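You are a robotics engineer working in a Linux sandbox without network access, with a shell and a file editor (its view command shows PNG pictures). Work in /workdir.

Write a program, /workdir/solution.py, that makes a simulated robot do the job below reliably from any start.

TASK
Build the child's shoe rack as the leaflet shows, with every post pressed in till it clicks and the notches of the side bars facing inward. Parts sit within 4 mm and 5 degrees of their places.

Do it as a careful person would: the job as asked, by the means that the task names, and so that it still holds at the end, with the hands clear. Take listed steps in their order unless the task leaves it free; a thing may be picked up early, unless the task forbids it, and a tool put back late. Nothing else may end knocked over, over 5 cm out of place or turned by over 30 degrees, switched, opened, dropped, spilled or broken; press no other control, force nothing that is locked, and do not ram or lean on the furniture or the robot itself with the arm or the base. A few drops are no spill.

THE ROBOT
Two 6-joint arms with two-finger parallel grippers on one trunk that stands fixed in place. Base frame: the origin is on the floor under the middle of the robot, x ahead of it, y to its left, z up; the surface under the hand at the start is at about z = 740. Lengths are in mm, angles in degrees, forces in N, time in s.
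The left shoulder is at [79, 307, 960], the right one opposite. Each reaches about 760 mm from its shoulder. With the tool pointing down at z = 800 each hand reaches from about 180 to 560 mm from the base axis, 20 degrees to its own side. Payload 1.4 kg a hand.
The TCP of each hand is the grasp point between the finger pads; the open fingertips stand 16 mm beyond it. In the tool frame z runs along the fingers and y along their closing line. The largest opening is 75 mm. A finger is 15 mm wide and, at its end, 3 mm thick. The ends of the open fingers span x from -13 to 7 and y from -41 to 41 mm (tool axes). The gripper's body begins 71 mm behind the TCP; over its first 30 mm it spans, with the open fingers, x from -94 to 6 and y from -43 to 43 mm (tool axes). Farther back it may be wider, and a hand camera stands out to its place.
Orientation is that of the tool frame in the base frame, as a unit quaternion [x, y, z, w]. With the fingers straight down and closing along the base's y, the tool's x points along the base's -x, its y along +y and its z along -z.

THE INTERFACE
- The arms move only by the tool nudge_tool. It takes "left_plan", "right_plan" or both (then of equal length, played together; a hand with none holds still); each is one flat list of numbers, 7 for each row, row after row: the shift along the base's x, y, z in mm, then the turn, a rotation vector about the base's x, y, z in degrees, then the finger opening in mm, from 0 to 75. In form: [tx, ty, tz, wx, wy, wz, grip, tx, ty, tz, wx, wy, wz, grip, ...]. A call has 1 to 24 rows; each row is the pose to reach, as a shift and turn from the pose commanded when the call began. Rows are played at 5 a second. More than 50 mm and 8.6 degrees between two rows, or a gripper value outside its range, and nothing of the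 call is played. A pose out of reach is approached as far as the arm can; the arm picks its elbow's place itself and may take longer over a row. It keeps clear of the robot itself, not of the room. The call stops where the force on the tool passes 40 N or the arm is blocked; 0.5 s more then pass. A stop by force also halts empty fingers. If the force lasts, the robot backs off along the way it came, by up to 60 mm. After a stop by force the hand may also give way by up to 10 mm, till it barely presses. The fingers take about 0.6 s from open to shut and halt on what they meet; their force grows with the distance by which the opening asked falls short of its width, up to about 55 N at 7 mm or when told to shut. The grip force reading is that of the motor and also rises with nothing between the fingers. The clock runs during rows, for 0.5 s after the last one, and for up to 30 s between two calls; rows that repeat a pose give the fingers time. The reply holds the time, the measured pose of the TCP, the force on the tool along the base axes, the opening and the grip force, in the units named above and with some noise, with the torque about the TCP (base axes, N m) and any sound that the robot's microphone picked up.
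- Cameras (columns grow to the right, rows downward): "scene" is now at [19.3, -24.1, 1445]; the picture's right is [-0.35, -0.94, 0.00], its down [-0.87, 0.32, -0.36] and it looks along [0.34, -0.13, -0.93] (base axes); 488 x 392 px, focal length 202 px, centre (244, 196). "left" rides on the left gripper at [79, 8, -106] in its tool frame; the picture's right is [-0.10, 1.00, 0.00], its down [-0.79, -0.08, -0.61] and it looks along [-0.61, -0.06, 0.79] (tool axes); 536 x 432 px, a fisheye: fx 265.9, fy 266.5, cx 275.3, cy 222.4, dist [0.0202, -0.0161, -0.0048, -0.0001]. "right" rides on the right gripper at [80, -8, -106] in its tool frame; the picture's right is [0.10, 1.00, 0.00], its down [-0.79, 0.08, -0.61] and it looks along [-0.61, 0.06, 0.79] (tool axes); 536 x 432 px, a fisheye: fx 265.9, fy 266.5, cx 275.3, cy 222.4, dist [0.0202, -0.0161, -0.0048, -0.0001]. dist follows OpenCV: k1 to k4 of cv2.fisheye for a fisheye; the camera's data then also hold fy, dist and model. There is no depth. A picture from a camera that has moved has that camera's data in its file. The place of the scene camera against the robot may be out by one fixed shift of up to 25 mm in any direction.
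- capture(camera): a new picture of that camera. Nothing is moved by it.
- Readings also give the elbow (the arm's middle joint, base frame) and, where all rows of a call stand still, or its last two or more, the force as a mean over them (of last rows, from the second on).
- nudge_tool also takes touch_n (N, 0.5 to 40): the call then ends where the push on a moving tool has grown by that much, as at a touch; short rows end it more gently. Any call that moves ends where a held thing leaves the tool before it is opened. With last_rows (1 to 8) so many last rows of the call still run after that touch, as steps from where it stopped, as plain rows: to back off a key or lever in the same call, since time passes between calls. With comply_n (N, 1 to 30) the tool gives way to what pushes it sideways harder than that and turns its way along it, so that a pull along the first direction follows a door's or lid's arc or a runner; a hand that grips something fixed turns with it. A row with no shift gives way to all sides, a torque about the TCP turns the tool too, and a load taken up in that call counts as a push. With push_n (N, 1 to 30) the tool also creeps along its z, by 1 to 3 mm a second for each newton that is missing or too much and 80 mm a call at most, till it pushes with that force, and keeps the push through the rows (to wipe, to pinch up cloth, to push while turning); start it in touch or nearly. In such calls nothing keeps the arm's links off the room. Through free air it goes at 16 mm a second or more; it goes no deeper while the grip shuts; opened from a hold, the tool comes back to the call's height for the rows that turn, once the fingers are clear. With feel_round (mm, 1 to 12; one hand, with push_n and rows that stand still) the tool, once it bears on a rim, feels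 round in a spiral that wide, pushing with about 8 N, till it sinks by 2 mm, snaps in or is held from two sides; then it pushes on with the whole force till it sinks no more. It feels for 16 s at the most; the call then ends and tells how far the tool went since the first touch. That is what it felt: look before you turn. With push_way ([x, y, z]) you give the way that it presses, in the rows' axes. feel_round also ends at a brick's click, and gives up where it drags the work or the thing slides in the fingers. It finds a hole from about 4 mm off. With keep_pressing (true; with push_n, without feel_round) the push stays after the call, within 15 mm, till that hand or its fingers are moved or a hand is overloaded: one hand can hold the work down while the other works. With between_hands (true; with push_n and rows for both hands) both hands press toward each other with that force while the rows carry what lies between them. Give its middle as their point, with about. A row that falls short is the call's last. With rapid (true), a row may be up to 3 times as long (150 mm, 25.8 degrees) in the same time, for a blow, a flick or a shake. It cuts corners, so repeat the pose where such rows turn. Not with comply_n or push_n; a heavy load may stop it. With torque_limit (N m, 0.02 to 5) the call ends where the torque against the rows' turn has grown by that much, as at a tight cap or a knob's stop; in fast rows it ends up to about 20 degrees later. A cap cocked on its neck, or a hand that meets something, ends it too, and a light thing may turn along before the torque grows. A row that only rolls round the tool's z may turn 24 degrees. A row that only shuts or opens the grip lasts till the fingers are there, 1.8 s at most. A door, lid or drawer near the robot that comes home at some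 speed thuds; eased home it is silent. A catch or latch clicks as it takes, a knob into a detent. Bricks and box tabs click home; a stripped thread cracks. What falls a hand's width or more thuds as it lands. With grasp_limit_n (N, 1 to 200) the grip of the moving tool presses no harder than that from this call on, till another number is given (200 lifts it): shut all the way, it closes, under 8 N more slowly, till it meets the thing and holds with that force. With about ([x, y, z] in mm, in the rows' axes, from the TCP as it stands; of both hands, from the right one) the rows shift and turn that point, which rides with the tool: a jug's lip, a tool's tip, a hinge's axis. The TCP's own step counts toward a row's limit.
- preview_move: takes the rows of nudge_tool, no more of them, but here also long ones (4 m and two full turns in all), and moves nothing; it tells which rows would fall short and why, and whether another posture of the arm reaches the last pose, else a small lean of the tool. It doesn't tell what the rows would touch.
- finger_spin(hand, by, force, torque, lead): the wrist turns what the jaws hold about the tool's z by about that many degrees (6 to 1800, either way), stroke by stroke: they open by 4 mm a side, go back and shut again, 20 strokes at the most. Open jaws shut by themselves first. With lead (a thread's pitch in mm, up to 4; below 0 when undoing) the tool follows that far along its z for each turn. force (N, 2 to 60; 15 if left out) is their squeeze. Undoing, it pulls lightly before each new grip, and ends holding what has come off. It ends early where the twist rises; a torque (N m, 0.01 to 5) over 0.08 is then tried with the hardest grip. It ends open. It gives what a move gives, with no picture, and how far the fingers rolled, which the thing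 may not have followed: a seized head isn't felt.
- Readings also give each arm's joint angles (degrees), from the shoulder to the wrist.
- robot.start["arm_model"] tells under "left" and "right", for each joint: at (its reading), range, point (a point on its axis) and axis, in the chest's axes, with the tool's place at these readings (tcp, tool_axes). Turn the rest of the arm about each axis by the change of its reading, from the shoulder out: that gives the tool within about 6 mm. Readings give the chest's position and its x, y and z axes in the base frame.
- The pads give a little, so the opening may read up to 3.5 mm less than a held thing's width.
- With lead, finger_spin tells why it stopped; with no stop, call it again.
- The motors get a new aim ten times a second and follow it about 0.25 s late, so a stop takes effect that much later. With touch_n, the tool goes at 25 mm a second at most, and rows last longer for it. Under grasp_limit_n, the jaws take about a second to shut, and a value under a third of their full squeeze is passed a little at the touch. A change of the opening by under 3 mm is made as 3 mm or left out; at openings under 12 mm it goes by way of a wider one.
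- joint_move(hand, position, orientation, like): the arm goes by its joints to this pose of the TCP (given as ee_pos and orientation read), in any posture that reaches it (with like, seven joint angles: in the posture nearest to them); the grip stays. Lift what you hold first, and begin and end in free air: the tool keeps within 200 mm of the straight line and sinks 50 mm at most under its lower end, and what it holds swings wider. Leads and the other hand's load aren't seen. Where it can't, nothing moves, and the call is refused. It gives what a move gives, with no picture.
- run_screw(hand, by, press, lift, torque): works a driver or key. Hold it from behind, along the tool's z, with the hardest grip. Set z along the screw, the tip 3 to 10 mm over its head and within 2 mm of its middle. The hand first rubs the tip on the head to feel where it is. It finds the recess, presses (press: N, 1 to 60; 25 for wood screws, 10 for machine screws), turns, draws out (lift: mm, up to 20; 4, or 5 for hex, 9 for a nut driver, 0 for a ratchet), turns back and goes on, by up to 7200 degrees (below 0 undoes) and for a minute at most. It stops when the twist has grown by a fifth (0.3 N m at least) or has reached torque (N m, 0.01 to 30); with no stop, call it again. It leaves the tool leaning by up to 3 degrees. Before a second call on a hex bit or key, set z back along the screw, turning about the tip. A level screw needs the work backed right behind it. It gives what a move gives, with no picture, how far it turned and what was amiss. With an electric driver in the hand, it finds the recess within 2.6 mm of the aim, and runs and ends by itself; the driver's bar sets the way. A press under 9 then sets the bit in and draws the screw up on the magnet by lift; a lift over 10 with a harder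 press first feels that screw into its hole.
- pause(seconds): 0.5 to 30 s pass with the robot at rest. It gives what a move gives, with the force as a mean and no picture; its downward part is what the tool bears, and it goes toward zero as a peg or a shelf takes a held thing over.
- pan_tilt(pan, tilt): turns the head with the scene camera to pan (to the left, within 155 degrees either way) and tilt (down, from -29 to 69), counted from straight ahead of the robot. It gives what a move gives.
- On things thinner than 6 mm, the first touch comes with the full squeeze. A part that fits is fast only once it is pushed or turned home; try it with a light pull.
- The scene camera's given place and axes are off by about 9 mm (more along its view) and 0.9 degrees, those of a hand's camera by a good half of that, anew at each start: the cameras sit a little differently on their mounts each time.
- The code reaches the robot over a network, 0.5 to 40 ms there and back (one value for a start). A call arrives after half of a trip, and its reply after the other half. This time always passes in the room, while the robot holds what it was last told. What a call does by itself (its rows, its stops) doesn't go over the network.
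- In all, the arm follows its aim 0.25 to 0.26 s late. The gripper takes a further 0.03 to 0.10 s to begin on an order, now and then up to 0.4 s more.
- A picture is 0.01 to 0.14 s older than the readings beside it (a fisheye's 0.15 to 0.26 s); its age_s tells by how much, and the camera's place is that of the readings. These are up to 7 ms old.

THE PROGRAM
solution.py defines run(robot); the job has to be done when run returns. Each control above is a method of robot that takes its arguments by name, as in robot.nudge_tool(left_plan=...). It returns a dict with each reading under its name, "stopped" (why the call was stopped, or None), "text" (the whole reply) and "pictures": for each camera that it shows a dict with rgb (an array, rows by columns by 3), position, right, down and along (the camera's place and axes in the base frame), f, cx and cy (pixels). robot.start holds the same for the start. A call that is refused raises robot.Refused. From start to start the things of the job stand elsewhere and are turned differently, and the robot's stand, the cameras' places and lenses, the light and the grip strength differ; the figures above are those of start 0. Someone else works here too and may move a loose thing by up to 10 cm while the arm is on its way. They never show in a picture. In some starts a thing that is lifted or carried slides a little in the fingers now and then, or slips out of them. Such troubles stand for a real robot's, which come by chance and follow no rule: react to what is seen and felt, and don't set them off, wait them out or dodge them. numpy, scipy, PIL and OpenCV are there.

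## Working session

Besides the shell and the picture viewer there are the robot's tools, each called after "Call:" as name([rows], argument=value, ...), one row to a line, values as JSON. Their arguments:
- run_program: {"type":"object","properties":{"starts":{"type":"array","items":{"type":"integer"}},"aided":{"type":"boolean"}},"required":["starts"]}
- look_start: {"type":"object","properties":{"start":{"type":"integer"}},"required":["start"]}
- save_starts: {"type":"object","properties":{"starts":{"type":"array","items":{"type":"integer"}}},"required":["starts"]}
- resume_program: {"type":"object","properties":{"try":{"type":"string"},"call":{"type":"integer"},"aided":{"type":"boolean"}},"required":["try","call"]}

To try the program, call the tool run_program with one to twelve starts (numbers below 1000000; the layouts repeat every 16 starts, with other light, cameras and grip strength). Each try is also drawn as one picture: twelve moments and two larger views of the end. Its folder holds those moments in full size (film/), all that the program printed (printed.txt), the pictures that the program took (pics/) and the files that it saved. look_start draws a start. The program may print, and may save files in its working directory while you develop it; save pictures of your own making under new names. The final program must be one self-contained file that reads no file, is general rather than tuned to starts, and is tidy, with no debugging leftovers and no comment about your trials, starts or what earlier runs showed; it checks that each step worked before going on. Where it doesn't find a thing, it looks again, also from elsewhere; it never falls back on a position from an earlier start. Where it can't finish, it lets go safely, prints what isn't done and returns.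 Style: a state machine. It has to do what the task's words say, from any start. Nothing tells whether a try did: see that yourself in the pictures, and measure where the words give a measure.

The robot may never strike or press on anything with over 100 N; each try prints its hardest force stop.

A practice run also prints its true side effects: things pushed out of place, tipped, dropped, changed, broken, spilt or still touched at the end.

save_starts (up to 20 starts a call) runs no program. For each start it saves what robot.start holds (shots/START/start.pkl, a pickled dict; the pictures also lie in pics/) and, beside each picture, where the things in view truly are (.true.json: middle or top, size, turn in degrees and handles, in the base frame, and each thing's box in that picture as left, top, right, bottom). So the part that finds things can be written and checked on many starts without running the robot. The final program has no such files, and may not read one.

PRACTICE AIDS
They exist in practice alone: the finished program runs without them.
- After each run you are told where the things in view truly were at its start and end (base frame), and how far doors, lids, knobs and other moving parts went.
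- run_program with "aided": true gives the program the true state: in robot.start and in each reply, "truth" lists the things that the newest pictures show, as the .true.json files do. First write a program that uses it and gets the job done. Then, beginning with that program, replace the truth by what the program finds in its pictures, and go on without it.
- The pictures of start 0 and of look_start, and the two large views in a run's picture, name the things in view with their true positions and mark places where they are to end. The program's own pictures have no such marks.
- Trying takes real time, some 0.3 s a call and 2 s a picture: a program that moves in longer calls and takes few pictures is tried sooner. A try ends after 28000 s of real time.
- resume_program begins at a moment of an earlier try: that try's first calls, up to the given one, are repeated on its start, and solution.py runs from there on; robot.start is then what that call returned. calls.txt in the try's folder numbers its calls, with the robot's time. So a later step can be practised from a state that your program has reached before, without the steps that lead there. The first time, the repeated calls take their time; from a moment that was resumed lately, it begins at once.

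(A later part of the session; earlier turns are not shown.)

```bash
cd /workdir && awk '/pick: left top bar/{f=1} f' runs/033_start218/trace.txt | cut -c1-230 | head -60; cat src/e_room.py
```

```text
#601 pick: left top bar ('right', 13.5, array([523.6,  -7.1, 767.3]), array([ 0.3,  0.3, -0.9]))
      #603 t=979 left 21 rows [ 309.   466.2 1022.6] F [3.4 2.2 1.7] w 74.7 stops so far: 2, the hardest at 40 N
      #605 t=984 right 24 rows [514.5  -6.7 831.7] F [-0.2  0.5  2. ] w 37.6 stops so far: 2, the hardest at 40 N
      #606 t=986 right 3 rows [513.9  -7.2 823.1] F [-1.7  1.1  2.4] w 37.6 stops so far: 2, the hardest at 40 N
    look #607 right 0.1s known 21 sh0:94/185 to14:97/125 po1:93/28 | shelf [-5.6  3.8 -0.7]; top bar [-5.3  3.9 -0.9]
      #609 t=989 right 8 rows [528.9  -6.3 771.9] F [-5.4 -3.3  1.9] w 37.6 stops so far: 2, the hardest at 40 N
      #610 t=991 right 8 rows [530.7  -9.5 770.7] F [-6.2 -2.7  2.1] w 37.6 stops so far: 2, the hardest at 40 N
      #611 t=992 right 2 rows [532.1  -8.4 771.8] F [-4.8 -2.5  1.4] w 17.6 stops so far: 2, the hardest at 40 N
      #612 t=994 right 7 rows [532.1  -9.5 828.6] F [ 0.   0.2 -0.2] w 0.0 stops so far: 2, the hardest at 40 N | stopped in row 7 (right hand): the held thing left the tool; the commanded pose is now the measured one
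  TROUBLE stopped in row 7 (right hand): the held thing left the tool; the commanded pose is now the measured one
#612 recover: left top bar 
  TROUBLE the top bar has slipped out of the fingers
#612 recover: left top bar 
      #613 t=996 right 2 rows [532.2  -9.6 828.5] F [0.3 0.3 0. ] w 36.0 stops so far: 2, the hardest at 40 N
      #614 t=997 right 5 rows [533.1 -12.3 874.2] F [-1.1  0.3 -2.8] w 36.0 stops so far: 2, the hardest at 40 N
#614 choose: left top bar 
#614 search: left top bar 
      #616 t=1001 right 15 rows [390.3   5.1 963.1] F [-2.3 -2.9 -1.1] w 75.0 stops so far: 2, the hardest at 40 N
    look #617 right 1.0s known 21 sh0:77/216 mi12:92/108 po1:97/33 po10:92/82 po4:66/55 po5:97/34 po9:108/43 to14:72/158 | shelf [-5.5  3.5 -0.7]; top bar [-7.1  4.   0.2]
#618 choose: left top bar 
#618 pick: left top bar ('left', 18.8, array([541.9,   0.3, 768.4]), array([ 0.2, -0.3, -0.9]))
      #620 t=1013 right 24 rows [ 298.6 -472.4 1022.2] F [ 4.2 -2.4  2.8] w 75.0 stops so far: 2, the hardest at 40 N
      #621 t=1014 right 1 rows [ 298.7 -472.2 1022.2] F [ 4.6 -2.6  2.7] w 75.0 stops so far: 2, the hardest at 40 N
      #623 t=1021 left 24 rows [511.8  37.1 998.2] F [ 0.7 -0.6  1.2] w 37.6 stops so far: 2, the hardest at 40 N
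      #625 t=1024 left 11 rows [528.7  -4.3 824. ] F [-0.5 -1.   2.3] w 37.6 stops so far: 2, the hardest at 40 N
    look #626 left 0.2s known 21 sh0:98/191 to14:0/136 po5:85/24 | shelf [-5.4  3.  -0.7]; top bar [55.1 14.4  0.2]
      #628 t=1028 left 11 rows [525.1  -2.1 855.6] F [-0.4 -0.6  2.2] w 37.6 stops so far: 2, the hardest at 40 N
    look #629 left 0.5s known 21 sh0:99/251 to14:94/129 ra2:100/14 po5:68/20 | shelf [-5.5  3.2 -0.8]; top bar [-5.9  3.2  0.2]
  TROUBLE the top bar has been moved
#630 recover: left top bar 
      #631 t=1031 left 6 rows [525.7  -1.9 903.6] F [ 0.2 -0.4 -2.6] w 37.6 stops so far: 2, the hardest at 40 N
#631 choose: left top bar 
  TROUBLE no hand can bring a top bar there
#631 recover: left top bar 
      #632 t=1038 left 5 rows [523.8  -0.3 946.4] F [-8.5  6.  -2.3] w 37.6 stops so far: 2, the hardest at 40 N
#632 choose: left top bar 
  TROUBLE no hand can bring a top bar there
#632 recover: left top bar 
#632 choose: left top bar 
  TROUBLE no hand can bring a top bar there
#632 recover: left top bar 
#632 choose: left top bar 
  TROUBLE no hand can bring a top bar there
#632 recover: left top bar 
#632 choose: left top bar 
  TROUBLE no hand can bring a top bar there
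#632 recover: left top bar 
#632 choose: left top bar 
  TROUBLE no hand can bring a top bar there
#632 recover: left top bar 
#632 choose: left top bar 
  TROUBLE no hand can bring a top bar there
#632 recover: left top bar 
#632 choose: left top bar 
  TROUBLE no hand can bring a top bar there
#632 finish: left top bar 
#632 recover: left top bar 
      #634 t=1073 left 24 rows [ 305.8  469.4 1019.6] F [2.9 1.7 2.5] w 37.6 stops so far: 2, the hardest at 40 N
      #635 t=1074 left 1 rows [ 305.9  469.3 1019.5] F [2.9 0.9 2.2] w 37.6 stops so far: 2, the hardest at 40 N
#635 recover: left top bar 
# ---------------------------------------------------------------- keeping clear

class Room:
    """What the arms must keep clear of, and ways round it."""

    FAR, ENOUGH = 45.0, 18.0

    def __init__(self, belief):
        self.belief = belief
        self.window, self.leaflet_end = 560.0, 0.0
        self.low = self.high = None
        self.filled, self.gone = (), ()
        self.random = np.random.default_rng(1)

    @contextlib.contextmanager
    def foreseen(self, filled, gone):
        """For a while, some seats count as filled and the loose things of some kinds as gone."""
        self.filled, self.gone = filled, gone
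        try:
            yield
        finally:
            self.filled, self.gone = (), ()

    def obstacles(self, ignore):
        things = [t for t in self.belief.known() if not (t in ignore or t.hand or t.kind in self.gone and not t.built)]
        return [(t.kind, t.pose) for t in things] + [(s.kind, self.belief.shelf.pose @ s.pose) for s in self.filled]

    def take_stock(self):
        """Only the part of the table on which the kit lies is taken to be free of other things."""
        points = np.vstack([apply(t.pose, t.kind.shape.points)[:, :2] for t in self.belief.known() if not t.hand]
                           + ([] if self.low is None else [[self.low, self.high]]))
        self.low, self.high = points.min(0), points.max(0)

    @staticmethod
    def trunk(P):
        """Distance from the robot's mast and from the plate that bears its arms."""
        beyond = np.stack([P[..., 0] - 160, P[..., 2] - 860], -1)
        return np.minimum(norm(np.maximum(beyond, 0)) + np.minimum(beyond.max(-1), 0), norm(P[..., :2]) - 70)

    def walls(self, P):
        """Distance from the table, the window, the leaflet and the robot's trunk."""
        x, y, height = P[..., 0], P[..., 1], P[..., 2] - TABLE
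        leaflet = np.maximum(self.window - LEAFLET_LEAN * (1 - height / LEAFLET_HEIGHT) - x, y - self.leaflet_end)
        return np.min([height, self.window - x, leaflet, self.trunk(P)], 0)

    def unknown(self, P):
        """Distance from where other things may stand about."""
        y, height = P[..., 1], P[..., 2] - TABLE
        if self.low is None:
            return height - 135
        beyond = np.maximum(y - self.high[1], self.low[1] - y)
        return np.minimum(np.maximum(28 - beyond, height - 70), np.maximum(150 - beyond, height - 215))

    def distances(self, balls, ignore=()):
        """Distance of each ball from the room, and from the things that no hand holds, up to FAR."""
        flat = balls.reshape(-1, 4)
        centres, radii = flat[:, :3], flat[:, 3]
        unknown, gaps = self.unknown(centres) - radii, np.full(len(flat), np.inf)
        walls = np.minimum(self.walls(centres) - radii, np.maximum(unknown, 3 + 0.06 * unknown))
        low = np.flatnonzero(centres[:, 2] - radii < TABLE + 270 + self.FAR)
        lows, highs = (centres[low] + k * (radii[low, None] + self.FAR) for k in (-1, 1))
        for kind, T in self.obstacles(ignore):
            corners = apply(T, kind.shape.corners)
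            near = low[np.all((highs > corners.min(0)) & (lows < corners.max(0)), 1)]
            if len(near):
                gaps[near] = np.minimum(gaps[near], kind.solid.distance(apply(inv(T), centres[near])))
        return np.minimum([walls, gaps - radii], self.FAR).reshape(2, *balls.shape[:-1])

    def body(self, hand, q, opening, load=None):
        """The balls of an arm and of its load, each grown by the room that it is to be given."""
        kin = self.belief.kin[hand]
        balls, room = arm_balls(kin, q, opening)
        balls[..., 3] += room
        if load:
            balls = np.concatenate([moved_balls(kin.forward(q) @ load.pose, load.kind.balls), balls], -2)
        return balls

    def own_gap(self, hand, q, balls):
        """How far a hand is from its shoulder, and from being stopped at the trunk.

        The robot guards its trunk by its own readings, and as if the hand were wide open.
        """
        guard, room = (part[:-7] for part in hand_balls(WIDE))
        centres = apply(self.belief.kin[hand].forward(q - self.belief.errors[hand][:6]), guard[:, :3])
        spare = np.min(self.trunk(centres + 10 * UP) - guard[:, 3] - 6 - 2 * room, -1)
        return np.minimum(ball_gaps(balls[..., :-LINK_BALLS, :], balls[..., -3:, :]) + 20, 2 * spare)

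    def leeway(self, hand, q, opening):
        """How far these postures are from those that the robot would not even aim at."""
        balls = self.body(hand, q, opening)
        head = balls[..., :-LINK_BALLS, :]
        gaps = np.minimum(self.own_gap(hand, q, balls), np.min(self.trunk(head[..., :3]) - head[..., 3], -1) + 12)
        return np.minimum(gaps, 4 * self.belief.kin[hand].margin(q))

    def clearances(self, hand, q, opening, load=None, ignore=(), alone=False):
        """The least distance of the arm from the room, from the things and from the robot, for an array of postures."""
        balls = self.body(hand, q, opening, load)
        gaps = self.own_gap(hand, q, balls)
        if not alone:
            belief, other = self.belief, OTHER[hand]
            load = belief.held(other)
            others = self.body(other, belief.angles(other), belief.opening[other], None if load in ignore else load)
            gaps = np.minimum(gaps, ball_gaps(balls, others))
        return np.stack([*self.distances(balls[..., :-UPPER_ARM, :], ignore).min(-1), gaps], -1)

    def clearance(self, *args, **kwargs):
        return self.clearances(*args, **kwargs).min(-1)

    def stops(self, kin, ends, count):
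        """Postures that a way between two ends may pass: above and about the ends, and high up between them."""
        random, T = self.random, kin.forward(ends)
        back = unit((kin.points[0] - T[:, :3, 3]) * [1, 1, 0])
        rise, pull = random.uniform([10, -0.2], [240, 0.7], (count, 2, 2)).T
        aside = random.normal(0, 1, (count, 2, 3)) * [1, 1, 0] * random.uniform(0, 90, (count, 2, 1))
        raised = kin.inverse(shifted(np.array([T] * count), rise.T[..., None] * (UP + pull.T[..., None] * back) + aside))
        turned_about = raised + random.normal(0, 1, raised.shape) * random.uniform(0, 25 * DEG, (count, 2, 1))
        hubs = ends[0] + random.uniform(-0.2, 1.2, (2 * count, 6)) * (ends[1] - ends[0])
        hubs += random.normal(0, 12 * DEG, hubs.shape)
        hubs[:count, 1:3] = random.uniform([-15, 55], [30, 110], (count, 2)) * DEG
        lines = kin.inverse(np.array([shifted(T, d * (UP + k * back)) for d in range(40, 300, 40) for k in (0, 0.5)]))
        stops = np.vstack([lines.reshape(-1, 6), raised.reshape(-1, 6), turned_about.reshape(-1, 6), hubs])
        stops = stops[kin.margin(stops) > 4]
        _, y, z = kin.forward(stops)[:, :3, 3].T
        return stops[(np.abs(y) < 560) & (z < 1330)]

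    def route(self, hand, goal, opening):
        """Postures that lead from where the arm is to the goal, clear of everything; None if there are none.

        The shortest way over a net of stops is tested leg by leg, and each leg that is not free is struck out.
        Where an end of the way is tight, the way may be as tight near it, but only against the same sort of obstacle.
        """
        kin, load = self.belief.kin[hand], self.belief.held(hand)
        ends = np.array([self.belief.angles(hand), goal])
        tight = self.clearances(hand, ends, opening, load)

        def apart(a, b):
            return norm((a[:, None] - b) * [1.5, 1.5, 1, 0.7, 0.7, 0.6]) / DEG + 1e-3

        def free(q, allowance):
            needed = np.minimum((tight + 0.7 * apart(q, ends)[..., None]).min(1) - 3, self.ENOUGH - allowance)
            return np.all(self.clearances(hand, q, opening, load) > needed, -1)

        for count, longest, allowance in ((12, 500, 0), (50, 110, 0), (100, 80, 8), (150, 80, 14)):
            stops = self.stops(kin, ends, count)
            stops = np.vstack([ends, stops[free(stops, allowance)]])
            lengths = apart(stops, stops)
            costs, tested = np.where(lengths < longest, lengths + 15, 0), set()
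            while len(tested) < 100 + 6 * count:
                before, way = dijkstra(costs, indices=1, return_predecessors=True)[1], [0]
                while way[-1] > 1 or len(way) == 1:
                    way.append(before[way[-1]])
                if way[-1] != 1:
                    break
                for i, j in set(zip(way, way[1:])) - tested:
                    tested |= {(i, j), (j, i)}
                    if not free(np.linspace(stops[i], stops[j], int(lengths[i, j] / 1.8) + 2), allowance).all():
                        costs[i, j] = costs[j, i] = 0
                        break
                else:
                    return list(stops[way[1:-1]])
        return None
```

```bash
cd /workdir && for d in runs/02[5-9]* runs/03*; do [ -f $d/printed.txt ] || continue; s=$(grep -E "slipped|has been moved|is not where it was" $d/printed.txt | sed -e 's/ the .* has slipped out of the fingers/SLIP/' -e 's/ the .* has been moved/MOVED/' -e 's/ the .* is not where it was/GONE/' | tr '\n' ';' | cut -c1-210); r=$(grep -c "rack is built" $d/printed.txt); [ -n "$s" -o "$r" = 0 ] && echo "${d#runs/} ok=$r $s"; done; ls -d runs/02[5-9]* runs/03* | wc -l
```

```text
025_start0 ok=0 
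025_start1 ok=1 right middle bar, pick:GONE;
025_start10 ok=0 right top bar, review:GONE;right top bar, review:GONE;right top bar, review:GONE;
025_start12 ok=0 upper near left post, fit:GONE;upper near left post, review:GONE;upper near left post, recover:SLIP;upper near left post, review:GONE;upper near left post, review:GONE;upper near left post, review:GONE;upper ne
025_start2 ok=1 lower far left post, recover:SLIP;right middle bar, pick:MOVED;
025_start4 ok=1 lower far left post, pick:MOVED;
025_start5 ok=0 
025_start6 ok=0 upper near right post, press:GONE;
025_start9 ok=0 right middle bar, recover:SLIP;left top bar, recover:SLIP;
026_start0 ok=0 
026_start10 ok=1 right middle bar, review:GONE;right middle bar, review:GONE;right middle bar, review:GONE;right middle bar, review:GONE;right top bar, review:GONE;
026_start14 ok=0 
026_start15 ok=1 lower far left post, pick:MOVED;
026_start23 ok=1 lower far left post, pick:MOVED;
026_start3 ok=0 upper near rail, pick:GONE;upper near rail, pick:GONE;
026_start5 ok=0 lower near left post, pick:GONE;upper far right post, pick:GONE;upper near right post, pick:GONE;upper near right post, pick:GONE;
026_start9 ok=1 upper far left post, recover:SLIP;
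027_start0 ok=0 
027_start3 ok=0 
027_start5 ok=0 
027_start6 ok=0 
028_start19 ok=1 right middle bar, recover:SLIP;left middle bar, pick:MOVED;left middle bar, pick:MOVED;
028_start25 ok=1 upper far left post, pick:GONE;upper middle rail, recover:SLIP;
028_start26 ok=1 right top bar, pick:MOVED;
028_start30 ok=1 right top bar, pick:GONE;
028_start39 ok=0 upper near rail, pick:GONE;
029_start31 ok=1 upper far left post, pick:MOVED;
029_start35 ok=1 lower near left post, pick:GONE;left top bar, pick:MOVED;
029_start44 ok=1 upper far left post, pick:MOVED;
029_start46 ok=1 left middle bar, pick:MOVED;
030_start102 ok=0 right top bar, hand_over:GONE;right top bar, hand_over:GONE;right top bar, hand_over:GONE;right top bar, hand_over:GONE;right top bar, hand_over:GONE;right top bar, hand_over:GONE;right top bar, hand_over:GONE;
030_start103 ok=1 left top bar, recover:SLIP;
030_start111 ok=1 lower near right post, review:GONE;
031_start101 ok=1 right top bar, pick:MOVED;
031_start102 ok=1 right top bar, pick:MOVED;
032_start198 ok=0 lower middle rail, review:GONE;upper far right post, review:GONE;upper far right post, review:GONE;right top bar, pick:MOVED;
032_start200 ok=0 upper near left post, review:GONE;
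032_start201 ok=0 
032_start202 ok=0 lower middle rail, review:GONE;upper far left post, recover:SLIP;right top bar, hand_over:MOVED;
032_start203 ok=0 lower middle rail, pick:GONE;
032_start205 ok=1 left middle bar, pick:MOVED;
032_start206 ok=0 lower far right post, pick:GONE;
032_start207 ok=0 upper far left post, pick:MOVED;upper near rail, pick:GONE;
032_start208 ok=0 left top bar, pick:MOVED;
032_start209 ok=0 lower near right post, review:GONE;lower near rail, review:GONE;upper middle rail, pick:GONE;
033_start213 ok=0 right middle bar, recover:SLIP;
033_start218 ok=0 right middle bar, pick:GONE;left top bar, recover:SLIP;left top bar, pick:MOVED;
98
```

```bash
cd /workdir && cat dev/t136.py; sed -n 196,261p src/b_shapes.py; grep -E "pick:|set_down:" runs/033_start218/trace.txt | cut -c1-150
```

```text
from common import *
for run,n in (('32.208',720),('32.198',None),('32.202',None)):
    f=folder(run); s=sorted(glob.glob(f+'/snaps/state*_choose.pkl'),key=number)[-1]; job=snap(run,number(s),'choose'); b=job.belief; pl=job.planner; pl.whim=0; pl.shunned=[]
    print(run,number(s),'window',round(job.room.window),round(job.room.leaflet_end),job.room.low,job.room.high)
    for i,t in enumerate(b.things):
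        if not t.built and t.kind.width: print('  ',i,t.kind.name,t.hand,None if t.pose is None else (b.where(t)[:3,3].round(),b.where(t)[:3,:3]@t.kind.axis,b.where(t)[:3,2]))
    for bar in job.loose(TOP_BAR):
        H=sorted(pl.holds(bar,'pick'),key=lambda h:h[1].cost)[:4]; print('  holds',[(m.hand,round(m.cost,1)) for g,m in H])
        rows=[]
        for hand in HANDS:
            T=np.array([bar.pose@g.pose for g in BAR_GRASPS]); kin=b.kin[hand]; q=kin.inverse(T); ok=(kin.margin(q)>5)&(T[:,2,2]<-.25)
            for i in np.flatnonzero(ok): rows.append((job.room.clearances(hand,q[i],BAR_GRASPS[i].opening,ignore=[bar],alone=True),hand,i,T[i,:3,3].round(),T[i,:3,2]))
        for r in sorted(rows,key=lambda r:-r[0].min())[:6]: print('    ',*r)
# ---------------------------------------------------------------- the robot's own shape

MOUNTS = {"left": pose(expm(np.radians([-28.44, -31.35, 91.78])), [78.85, 7.82, -105.57]),
          "right": pose(expm(np.radians([-30.6, -27.74, 81.11])), [79.26, -7.82, -106.42])}
FINGER_SKEW = {"left": 0.0, "right": 0.33}  # degrees between the fingers' edges, as their camera sees them, and the pads
FINGER = np.array([  # z, thickness, bevel of the inner face, x of the back edge
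    [-71, 10, 3, -50], [-45, 22, 2.9, -50], [-42, 20.24, 2.78, -47.77], [-32, 16.14, 2.15, -40.6],
    [-20, 11.09, 1.43, -32.88], [-9, 6.84, 0.8, -26.06], [-2, 5.71, 0.31, -21.54], [6, 4.24, 0.05, -15.89],
    [13, 3.13, 0.11, -9.23], [16, 2.79, 0, -6.4]])
FINGER_FRONT = 5.7
WIDE = 75.0


def finger_at(z):
    return [np.interp(z, FINGER[:, 0], FINGER[:, i]) for i in (1, 2, 3)]


def finger_edges():
    """The three edges of each wide open finger that its camera sees."""
    z = np.r_[15.5, 15, 14, np.arange(13, -42, -1.5)]
    thickness, bevel, back = finger_at(z)
    front = FINGER_FRONT + 0 * z
    return np.array([np.c_[x, side * (WIDE / 2 + y), z] for side in (-1, 1)
                     for x, y in ((front, thickness), (front, bevel), (back, 0 * z))])


@functools.lru_cache(maxsize=None)
def hand_balls(opening):
    """Balls (x, y, z, r) in tool axes that fill the hand, and the room that each is to be given."""
    balls = []
    for side, z in itertools.product((-1, 1), (14.4, 7, -2, -11, -21, -33, -46, -61)):
        thickness, _, back = finger_at(z)
        r = thickness / 2 + 0.2
        balls += [(x, side * (opening + thickness) / 2, z, r, max(0, -z / 12))
                  for x in np.linspace(back + r, FINGER_FRONT - r, 3)]
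    balls += [(x, y, -86, 17, 8) for x in (-79, -56, -32, -9) for y in (-28, 0, 28)]
    balls += [(-44, 0, z, 36, 12) for z in (-125, -160, -195)]
    balls += [(15, 0, -112, 12, 8), (40, 0, -120, 12, 8), (65, 0, -126, 12, 8), (86, 0, -115, 21, 8)]
    return np.array(balls)[:, :4], np.array(balls)[:, 4]


def moved_balls(T, balls):
    centres = apply(T, balls[:, :3])
    return np.concatenate([centres, np.broadcast_to(balls[:, 3:], centres.shape[:-1] + (1,))], -1)


def ball_gaps(a, b):
    """The least gap between two sets of balls."""
    squares = np.sum(a[..., None, :3] ** 2, -1) + np.sum(b[..., None, :, :3] ** 2, -1)
    squares = squares - 2 * a[..., :3] @ np.swapaxes(b[..., :3], -1, -2)
    return (np.sqrt(np.maximum(squares, 0)) - a[..., 3:] - b[..., None, :, 3]).min((-2, -1))


LINK_BALLS, UPPER_ARM = 14, 7


def arm_balls(kin, q, opening):
    """The balls of the hand and then, from the wrist to the foot, those of the links; with their room."""
    points, axes = kin.joint_lines(q)
    shoulder, elbow, wrist, yaw = (points[..., i, :] for i in (1, 2, 3, 4))
    centres = [yaw, yaw - 35 * axes[..., 4, :]] + [wrist + k * (elbow - wrist) for k in (0, 0.2, 0.4, 0.6, 0.8)]
    centres += [elbow + k * (shoulder - elbow) for k in (0, 0.2, 0.4, 0.6, 0.8, 1)] + [shoulder - 40 * UP]
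    radii = np.array([42, 38, 44, 40, 45, 50, 55, 55, 45, 42, 42, 42, 50, 50.0])
    links = np.concatenate([np.stack(centres, -2), np.broadcast_to(radii[:, None], q.shape[:-1] + (LINK_BALLS, 1))], -1)
    balls, room = hand_balls(round(opening))
    return np.concatenate([moved_balls(kin.forward(q), balls), links], -2), np.r_[room, [15] * LINK_BALLS]
#45 pick: lower far left post ('left', 0.5, array([458.5, 286. , 846.1]), array([ 0.5, -0. , -0.9]))
#73 pick: lower far right post ('right', 1.8, array([451.1, 183.8, 844.9]), array([ 0.5,  0.4, -0.7]))
#114 pick: lower near left post ('left', 0.2, array([453.7, 236. , 846.1]), array([ 0.5, -0. , -0.9]))
#153 pick: lower near right post ('left', 12.3, array([526.1,   0.8, 769.3]), array([ 0.3, -0. , -1. ]))
#164 pick: lower near right post ('left', 1.4, array([461.8, 333.3, 845.9]), array([ 0.4,  0.3, -0.9]))
#193 pick: left middle bar ('right', 1.9, array([240.9, 108.1, 762.5]), array([ 0.1,  0.5, -0.9]))
#236 pick: right middle bar ('left', 35.4, array([298. , 353.1, 763.3]), array([-0.3,  0. , -1. ]))
#247 pick: right middle bar ('left', 8.4, array([251.2, 321.6, 769.4]), array([-0.2,  0. , -1. ]))
#255 set_down: right middle bar ('left', 7.4, array([234.1, -30. , 769.2]), array([-0.1,  0.1, -1. ]))
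#262 pick: right middle bar ('right', 2.9, array([263.4, -60.3, 769. ]), array([ 0., -0., -1.]))
#295 pick: lower far rail ('right', 1.3, array([ 366. , -318.5,  764.5]), array([-0., -0., -1.]))
#316 pick: lower middle rail ('right', 1.3, array([ 365.8, -358.9,  764.5]), array([-0., -0., -1.]))
#332 set_down: lower middle rail ('right', 1.3, array([ 366.3, -363. ,  764.7]), array([-0., -0., -1.]))
#340 pick: lower middle rail ('right', 1.3, array([ 366.1, -361.5,  764.5]), array([-0., -0., -1.]))
#374 pick: lower near rail ('right', 1.3, array([ 367.4, -483.5,  764.5]), array([-0., -0., -1.]))
#411 pick: upper far left post ('left', 6.1, array([285.7, 256.2, 765. ]), array([-0., -0., -1.]))
#420 set_down: upper far left post ('left', 6.2, array([257.4, -70.7, 763.1]), array([-0., -0., -1.]))
#428 pick: upper far left post ('left', 0.6, array([505.8, 282.1, 846. ]), array([ 0.5, -0. , -0.9]))
#459 pick: upper far right post ('left', 6.6, array([501.1, 232.6, 845.9]), array([ 0.5, -0. , -0.9]))
#501 pick: upper near left post ('left', 0.3, array([508.9, 330.8, 846. ]), array([ 0.5,  0.1, -0.9]))
#527 pick: upper near right post ('left', 2.8, array([501.3, 185.1, 844.7]), array([ 0.5, -0.5, -0.7]))
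#563 pick: right top bar ('right', 1.3, array([257.8, -82.4, 762.5]), array([ 0.1,  0.5, -0.9]))
#601 pick: left top bar ('right', 13.5, array([523.6,  -7.1, 767.3]), array([ 0.3,  0.3, -0.9]))
#618 pick: left top bar ('left', 18.8, array([541.9,   0.3, 768.4]), array([ 0.2, -0.3, -0.9]))
```

```bash
cd /workdir && sed -n '/^#153 pick/,/^#164 pick/p' runs/033_start218/trace.txt | cut -c1-250; cat > dev/t140.py <<'E'
from common import *
run,n='33.218',631
job=snap(run,n,'choose'); b=job.belief; pl=job.planner; pl.whim=0; pl.shunned=[]
print('window',round(job.room.window),round(job.room.leaflet_end),job.room.low,job.room.high)
for bar in job.loose(TOP_BAR):
    print(bar.pose[:3,3],apply(inv(b.shelf.pose),bar.pose[:3,3]))
    H=sorted(pl.holds(bar,'pick'),key=lambda h:h[1].cost)[:4]; print('  holds',[(m.hand,round(m.cost,1)) for g,m in H])
    rows=[]
    for hand in HANDS:
        T=np.array([bar.pose@g.pose for g in BAR_GRASPS]); kin=b.kin[hand]; q=kin.inverse(T); ok=(kin.margin(q)>5)&(T[:,2,2]<-.25)
        for i in np.flatnonzero(ok): rows.append((job.room.clearances(hand,q[i],BAR_GRASPS[i].opening,ignore=[bar],alone=True),hand,i,T[i,:3,3].round(),T[i,:3,2]))
    for r in sorted(rows,key=lambda r:-r[0].min())[:8]: print('    ',*r)
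E
python dev/t140.py; python dev/t119.py 33.218:629,617
```

```text
#153 pick: lower near right post ('left', 12.3, array([526.1,   0.8, 769.3]), array([ 0.3, -0. , -1. ]))
      #155 t=236 right 24 rows [ 322.5 -456.6 1012.9] F [ 4.  -3.   3.1] w 74.7 
      #156 t=237 right 3 rows [ 300.9 -466.8 1013.8] F [ 3.1 -2.4  1.9] w 74.7 
      #158 t=241 left 19 rows [516.   -2.2 822.9] F [-7.1  4.9  0.1] w 38.7 
    look #159 left 0.2s known 21 sh0:100/212 to14:95/126 po5:66/66 | shelf [-4.1  3.  -0.6]; top bar [-3.   2.4 -0.2]
      #161 t=244 left 8 rows [526.2  -8.2 765.7] F [-7.3  5.9  0.7] w 38.7 
      #162 t=247 left 8 rows [532.2 -14.4 777.4] F [-1.5  0.3  1.9] w 38.7 
      #163 t=248 left 8 rows [522.4  -6.3 763.2] F [-2.6  2.7  0.1] w 38.7 stops so far: 1, the hardest at 40 N | stopped in row 3 (left hand): the force on the tool passed its limit at 40 N (the readings are from after the stop); the commanded pose 
  TROUBLE stopped in row 3 (left hand): the force on the tool passed its limit at 40 N (the readings are from after the stop); the commanded pose is now the measured one
#163 recover: lower near right post 
      #164 t=249 left 5 rows [525.9  -8.2 810.3] F [ 0.2 -0.6 -1.8] w 38.7 stops so far: 1, the hardest at 40 N
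#164 choose: lower near right post 
#164 pick: lower near right post ('left', 1.4, array([461.8, 333.3, 845.9]), array([ 0.4,  0.3, -0.9]))
window 589 -111 [ 176.53 -542.38] [556.8  379.47]
[483.14 -16.78 740.02] [ 32.69 -97.55   1.28]
  holds [('left', np.float64(inf)), ('left', np.float64(inf)), ('left', np.float64(inf)), ('left', np.float64(inf))]
     [ -7.3   -3.4  344.77] right 77 [484.   1. 771.] [ 0.    0.17 -0.98]
     [ -8.15   1.98 331.85] right 25 [483. -41. 769.] [ 0.  0. -1.]
     [ -8.22   4.34 332.28] right 11 [483. -42. 765.] [ 0.  0. -1.]
     [ -8.23  -3.12 339.16] right 73 [483. -20. 771.] [ 0.    0.17 -0.98]
     [ -8.56  -2.69 342.56] right 3 [483. -22. 764.] [ 0.01  0.26 -0.97]
     [ -8.58  -2.71 328.29] right 5 [483. -23. 762.] [ 0.01  0.5  -0.87]
     [  6.15  -9.1  344.59] left 4 [483. -11. 762.] [-0.01 -0.5  -0.87]
     [ -9.15  -2.84 333.9 ] right 69 [483. -41. 771.] [ 0.    0.17 -0.98]
```

View /workdir/v/a.png

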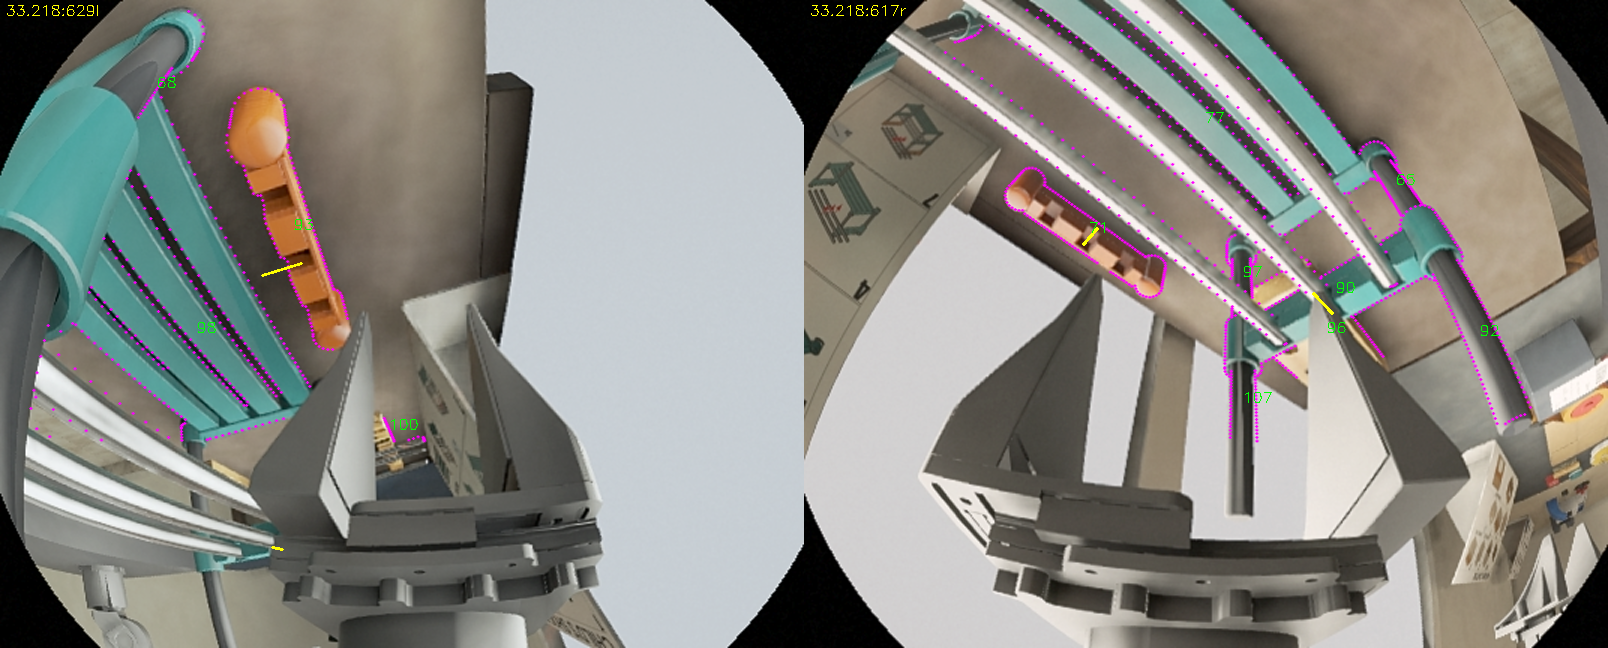

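```bash
cd /workdir && for f in runs/02[0-9]*/trace.txt runs/03*/trace.txt; do grep -H -B0 "held thing left" $f | grep "#" | grep -v TROUBLE | sed -e 's/runs.//' -e 's/.trace.txt: */ /' -e 's/ F \[.*stopped in/ /' -e 's/(.*//' ; done; grep -H "held thing left" runs/030*/printed.txt | cut -c1-100; cat dev/drop.py
```

```text
024_start13 #472 t=738 left 6 rows [390.4 323.9 820.7]  row 5 
024_start9 #213 t=326 right 24 rows [380.  -58.8 876.3]  row 10 
025_start12 #568 t=859 left 24 rows [ 360.6   70.  1052.9]  row 13 
025_start2 #43 t=63 left 9 rows [227.3 272.6 788.8]  row 6 
025_start9 #209 t=308 right 24 rows [352.9 -44.5 857.8]  row 6 
025_start9 #528 t=805 left 19 rows [418.  321.2 992.8]  row 6 
026_start9 #336 t=560 left 6 rows [380.9 468.9 827. ]  row 6 
028_start19 #208 t=352 right 24 rows [387.9 173.5 906.9]  row 6 
028_start25 #685 t=1135 right 7 rows [ 410.  -343.8  820.9]  row 7 
032_start202 #689 t=1064 left 6 rows [296.9 251.6 823.3]  row 6 
033_start213 #275 t=398 right 17 rows [ 302.8 -156.4  940.2]  row 9 
033_start218 #612 t=994 right 7 rows [532.1  -9.5 828.6]  row 7 
runs/030_start103/printed.txt:left top bar, pick: stopped in row 5 (left hand): the held thing left 
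# practice only: lets parts fall on purpose, to exercise the recovery
PLANS = {0: {'middle bar': 55, 'top bar': -55}, 5: {'post': 0, 'rail': None}}
_carry = Job.carry
def carry(s):
    me = next((n for n in PLANS if np.allclose(pickle.load(open(f'/workdir/shots/{n}/start.pkl', 'rb'))['left_ee_pos'], s.robot.start['left_ee_pos'], atol=.3)), None)
    b = s.belief; part = next(b.held(h) for h in HANDS if b.held(h)); hand = part.hand
    if me is None or part.kind is not s.seat.kind or part.kind.name not in PLANS[me]: return _carry(s)
    roll = PLANS[me].pop(part.kind.name)
    if roll is not None:
        lo, hi = s.room.low + 60, s.room.high - 60; R = np.random.default_rng(1).uniform([*lo, 0], [*hi, 360], (1500, 3))
        rest = part.kind.rests[0] if roll else at(0, 0, 50) @ turn('y', 35)
        P = np.array([at(x, y, TABLE + 42 * bool(roll) + 20 * (not roll)) @ turn('z', a) @ turn('x', k * roll) @ rest @ at(0, 0, -20 * bool(roll)) for x, y, a in R for k in (1, -1)])
        free = s.room.distance(moved_balls(P, part.kind.balls) * [1, 1, 0, 1] + [0, 0, TABLE + 70, 0], [part]).min(1)
        near = np.array([min(norm(apply(t.pose, t.kind.shape.points)[:, :2] - p[:2, 3]).min() for t in b.known() if not t.hand) for p in P])
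        T = P @ inv(part.pose); c = s.planner.rate(hand, T, 60, 'pick', part) + (45 - free) / 5 + np.maximum(70 - near, 0) / 5
        log('DROP', part.kind.name, c.min(), P[c.argmin()][:3, 3]); s.reach(hand, T[c.argmin()], way=-UP)
    s.arms[hand].grip(60); s.robot.pause(seconds=1); s.arms[hand].withdraw(-way_in('pick', b.tool(hand)), 55); s.write_off(part)
    raise Trouble('dropped on purpose')
Job.carry = carry
```

```bash
cd /workdir && sed -n 1,133p src/b_shapes.py
```

```text
# ---------------------------------------------------------------- shapes

RING = np.array([[np.cos(a), np.sin(a), 0] for a in np.arange(24) * np.pi / 12])


def spaced(a, b, step):
    """Points spread evenly between a and b, the ends left out."""
    a, b = np.asarray(a, float), np.asarray(b, float)
    n = max(1, int(norm(b - a) / step))
    return a + (np.arange(n)[:, None] + 0.5) / n * (b - a)


def cast_balls(balls, eye, rays):
    """How far each ray goes till it meets each ball (x, y, z, r)."""
    offset = balls[:, :3] - eye
    along = rays @ offset.T
    square = along ** 2 - np.sum(offset ** 2, 1) + balls[:, 3] ** 2
    depth = np.sqrt(np.maximum(square, 0))
    return np.where((square > 0) & (along + depth > 0), along - depth, np.inf)


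class Shape:
    """Boxes (x0, x1, y0, y1, z0, z1), tubes (x, y, z0, z1, r), domes (x, y, z, r, height), dark holes (x, y, z, r)."""

    def __init__(self, boxes=(), tubes=(), domes=(), holes=(), step=5.0):
        self.boxes = np.array(boxes, float).reshape(-1, 3, 2)
        self.tubes = np.array(tubes, float).reshape(-1, 5)
        self.domes = np.array(domes, float).reshape(-1, 5)
        self.holes = np.array(holes, float).reshape(-1, 4)
        self.step = step
        lines = []
        for box, axis, i, j in itertools.product(self.boxes, range(3), range(2), range(2)):
            ends = box.T.copy()
            ends[:, axis - 1], ends[:, axis - 2] = box[axis - 1, i], box[axis - 2, j]
            lines.append((spaced(*ends, step), np.eye(3)[axis]))
        for x, y, z0, z1, r in self.tubes:
            lines += [(RING * r + [x, y, z], np.cross(UP, RING)) for z in (z0, z1)]
        self.lines = lines
        self.points = np.vstack([p for p, _ in lines] + [[[x, y, z + h]] for x, y, z, _, h in self.domes])
        self.low, self.high = self.points.min(0), self.points.max(0)
        self.ball = np.r_[self.low + self.high, norm(self.high - self.low)] / 2
        self.corners = np.array(list(itertools.product(*zip(self.low, self.high))))

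    def outline(self, eye, focal):
        """Points of the silhouette seen from the eye, with the direction that leads out of it."""
        lines = list(self.lines)
        for x, y, z0, z1, r in self.tubes:
            toward = np.r_[eye[:2] - [x, y], 0]
            spread = np.arccos(min(r / (norm(toward) + 1e-9), 1))
            for side in (-spread, spread):
                foot = r * unit(turned(UP, side, toward)) + [x, y, 0]
                lines.append((spaced(foot + z0 * UP, foot + z1 * UP, 3), UP))
        for x, y, z, r, height in self.domes:
            size = np.array([r, r, height])
            toward = (eye - [x, y, z]) / size
            ring = apply(aligned(UP, unit(toward)), RING)
            rim = toward / (toward @ toward) + np.sqrt(max(1 - 1 / (toward @ toward), 0)) * ring
            lines.append((rim * size + [x, y, z], np.cross(toward, ring) * size))
        points = np.vstack([p for p, _ in lines])
        rays = points - eye
        out = unit(np.cross(np.vstack([np.broadcast_to(d, p.shape) for p, d in lines]), rays))
        a, b = (self.cast(eye, unit(rays + k * out)) for k in (-0.05, 0.05))
        edge = (np.isinf(a) ^ np.isinf(b)) & (np.abs(np.minimum(a, b) - norm(rays)) < 5)
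        points, rays, out = points[edge], rays[edge], np.where(np.isinf(a)[:, None], -out, out)[edge]
        pixel = out * norm(rays)[:, None] / focal
        clear = np.isinf(self.cast(eye, unit(rays + 2.5 * pixel))) & np.isfinite(self.cast(eye, unit(rays - 2 * pixel)))
        return points[clear], out[clear]

    def cast(self, eye, rays):
        """How far each ray goes till it meets the shape; inf if it never does."""
        rays = np.where(np.abs(rays) < 1e-9, 1e-9, rays)
        ends = (self.boxes - eye[:, None]) / rays[:, None, :, None]
        enter, leave = np.minimum(ends[..., 0], ends[..., 1]).max(2), np.maximum(ends[..., 0], ends[..., 1]).min(2)
        hits = [np.where((enter < leave) & (enter > 0), enter, np.inf)]
        offset = eye[:2] - self.tubes[:, :2]
        a, b = np.sum(rays[:, :2] ** 2, 1)[:, None], rays[:, :2] @ offset.T
        root = np.sqrt(np.maximum(b * b - a * (np.sum(offset ** 2, 1) - self.tubes[:, 4] ** 2), 0))
        z0, z1 = ((self.tubes[:, i] - eye[2]) / rays[:, 2:] for i in (2, 3))
        enter, leave = np.maximum((-b - root) / a, np.minimum(z0, z1)), np.minimum((root - b) / a, np.maximum(z0, z1))
        hits.append(np.where((enter < leave) & (enter > 0), enter, np.inf))
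        for x, y, z, r, height in self.domes:
            squash = np.array([1, 1, r / height])
            ball = np.array([[x, y, z * squash[2], r]])
            hits.append(cast_balls(ball, eye * squash, unit(rays * squash)) / norm(rays * squash)[:, None])
        return np.hstack(hits).min(1)

    def shows_hole(self, eye, rays):
        found = np.zeros(len(rays), bool)
        for x, y, z, r in self.holes:
            found |= norm(eye[:2] + rays[:, :2] * (z - eye[2]) / (rays[:, 2:] + 1e-9) - [x, y]) < r
        return found

    def distance(self, points):
        beyond = np.abs(points[:, None] - self.boxes.mean(2)) - (self.boxes[..., 1] - self.boxes[..., 0]) / 2
        tubes = self.tubes.copy()
        tubes[:, 3] = self.high[2]
        around = np.stack([norm(points[:, None, :2] - tubes[:, :2]) - tubes[:, 4],
                           np.maximum(tubes[:, 2] - points[:, 2:], points[:, 2:] - tubes[:, 3])], -1)
        return np.hstack([norm(np.maximum(d, 0)) + np.minimum(d.max(2), 0) for d in (beyond, around)]).min(1)


class Rod(Shape):
    """A rod along z. Its outline is made of its two sides and of the near rims of its ends."""

    def __init__(self, radius, length):
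        super().__init__(tubes=[(0, 0, -length / 2, length / 2, radius)])
        self.radius, self.half = radius, length / 2

    def outline(self, eye, focal):
        toward = unit(eye * [1, 1, 0])
        side = np.cross(UP, toward)
        axis = spaced((3 - self.half) * UP, (self.half - 3) * UP, self.half / 24)
        points, out = [axis + self.radius * side, axis - self.radius * side], [0 * axis + side, 0 * axis - side]
        for end in (-UP, UP):
            across = np.linspace(-0.55, 0.55, 6)[:, None]
            facing = across * side + np.sqrt(1 - across ** 2) * toward
            points.append(self.radius * facing + self.half * end)
            square = unit(np.cross(np.cross(UP, facing), points[-1] - eye))
            out.append(square * np.sign(square @ end)[:, None])
        return np.vstack(points), np.vstack(out)


# ---------------------------------------------------------------- the parts, as the leaflet's kit has them

SOCKET_X, SOCKET_Y, NOTCH_PITCH = 155.0, 72.0, 40.5
SOCKETS = [(x, y) for x in (-SOCKET_X, SOCKET_X) for y in (-SOCKET_Y, SOCKET_Y)]
POST_MIDDLE, STOREY, BAR_FOOT, RAIL_MIDDLE = 67.0, 122.0, 108.0, 134.0
GROOVES = np.arange(-100, 101, 40)
BEVEL, BAR_HEIGHT = 1.3, 25.3
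LEAFLET_LEAN, LEAFLET_HEIGHT = 65.0, 260.0


class Kind:
```

```bash
cd /workdir && cat > dev/t141.py <<'E'
from common import *
from t62 import replay
ims=[]
for n,(x,y) in ((284,(275,105)),(288,(290,125)),(292,(210,85)),(304,(280,95))):
    job,v,F=replay('33.213',n); c=v.rgb[max(y-85,0):max(y-85,0)+170,x-95:x+95]
    dx,dy=v.slopes; g=np.sqrt((dx**2+dy**2).sum(2))[max(y-85,0):max(y-85,0)+170,x-95:x+95]
    ims.append(cv2.resize(np.uint8(np.clip(c*1.5,0,255))[:,:,::-1],None,fx=2,fy=2,interpolation=cv2.INTER_CUBIC))
    ims.append(cv2.resize(np.uint8(np.clip(g*2500,0,255))[:,:,None].repeat(3,2),None,fx=2,fy=2,interpolation=cv2.INTER_CUBIC))
mont(ims,'/workdir/v/a.png',4,1)
E
python dev/t141.py; cat dev/t62.py | head -20; grep -n "bare(" src/*.py
```

```text
from common import *
# t62 run:n ... zoomed replay round the seat
def replay(run,n):
    job=snap(run,n); b=job.belief; h,p=picture(job.folder,n); F={}
    f0=job.sight.follow
    def follow(v,t): F[t]=f=f0(v,t); return f
    job.sight.follow=follow
    class R:
        def capture(s,camera): return {'pictures':{h:p}}
    job.robot=R(); job.arms[h].wait=lambda:None
    v=job.look(h); return job,v,F
def zoom(job,v,F,point,half=50,s=5):
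    b=job.belief; u=v.pixels(apply(inv(b.camera(v.name)),point)); img=cv2.resize((255*(v.rgb/255)**.7)[:,:,::-1].astype(np.uint8),None,fx=s,fy=s,interpolation=cv2.INTER_CUBIC)
    for t in b.known():
        X=inv(b.camera(v.name))@b.where(t); P,o=job.sight.outline(v,t.kind,X,job.sight.surroundings(v.name,[t]))
        for w in (v.pixels(apply(X,P))+.5)*s-.5: cv2.circle(img,tuple(np.round(w*16).astype(int)),20,(255,0,255),-1,cv2.LINE_AA,4)
    img=cv2.copyMakeBorder(img,*[2*half*s]*4,0); x,y=(np.clip(u,-half,[536+half,432+half])*s).astype(int)+2*half*s
    return img[y-half*s:y+half*s,x-half*s:x+half*s].copy()
if __name__=='__main__':
    ims=[]
src/d_sight.py:410:    def bare(self, view, thing):
src/d_sight.py:427:        usable = view.shows(P, self.bare(view, thing)) & (norm(P) < (1100 if view.name == "scene" else 520))
```

View /workdir/v/a.png

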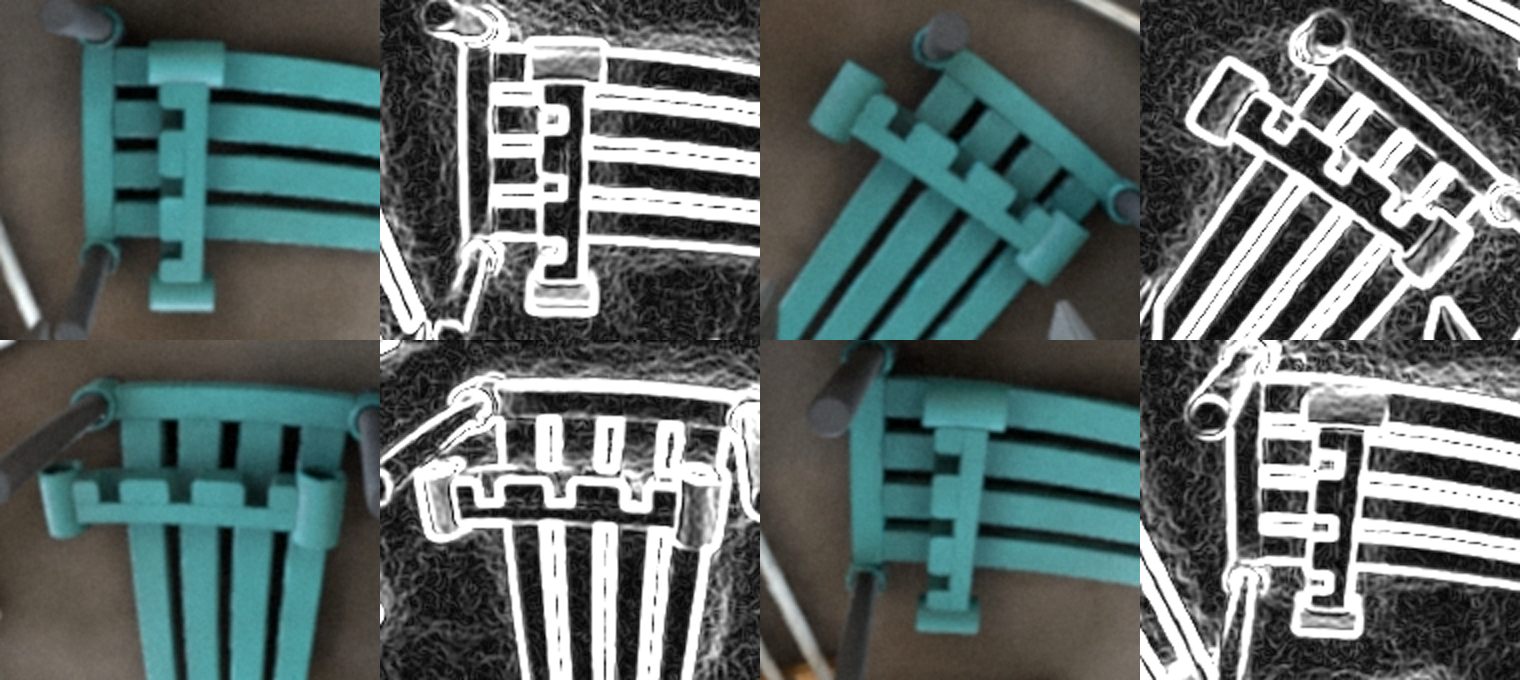

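```bash
cd /workdir && rm -rf src_bak_033 && cp -r src src_bak_033 && grep -n "\.side\b\|turn_round" src/*.py dev/trace.py dev/fake.py dev/snap.py dev/common.py; cat dev/snap.py; cat dev/ed.py
```

```text
src/c_belief.py:10:        self.side = 0.0
src/c_belief.py:213:    def turn_round(self, thing):
src/c_belief.py:221:        thing.built, thing.side, thing.misses = False, 0.0, 0
src/d_sight.py:333:            if thing.kind in BARS and not thing.built and abs(thing.side) < 2:
src/d_sight.py:382:        bar.side += np.log(left_over[1] / left_over[0]) * len(P) / len(grid)
src/d_sight.py:383:        if bar.side < 0:
src/d_sight.py:384:            bar.side = -bar.side
src/d_sight.py:385:            self.belief.turn_round(bar)
src/d_sight.py:539:                thing.side = 0.0
src/h_job.py:611:        seat.part, part.built, part.side = part, True, 9
import pickle, os, time, io, traceback
def dump_obj(obj, path):
    names = {id(v): k for k, v in globals().items() if isinstance(v, Kind) or (isinstance(v, type) and v.__module__ == Kind.__module__)}
    class P(pickle.Pickler):
        def persistent_id(s, o):
            if id(o) in names: return names[id(o)]
            if isinstance(o, View): return '<view>'
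            if type(o).__name__ in ('Proxy', 'Fake'): return '<robot>'
    with open(path, 'wb') as f: P(f).dump(obj)
def load_obj(path, robot=None):
    class U(pickle.Unpickler):
        def persistent_load(s, k): return None if k == '<view>' else robot if k == '<robot>' else globals()[k]
    return U(open(path, 'rb')).load()
def sub(path,*pairs):
    path='/workdir/'+path; s=open(path).read()
    for a,b in zip(pairs[::2],pairs[1::2]):
        if isinstance(a,tuple):
            i=s.index(a[0]); j=s.index(a[1],i); s=s[:i]+b+s[j:]
        else:
            assert s.count(a)==1,(s.count(a),a); s=s.replace(a,b)
    open(path,'w').write(s)
```

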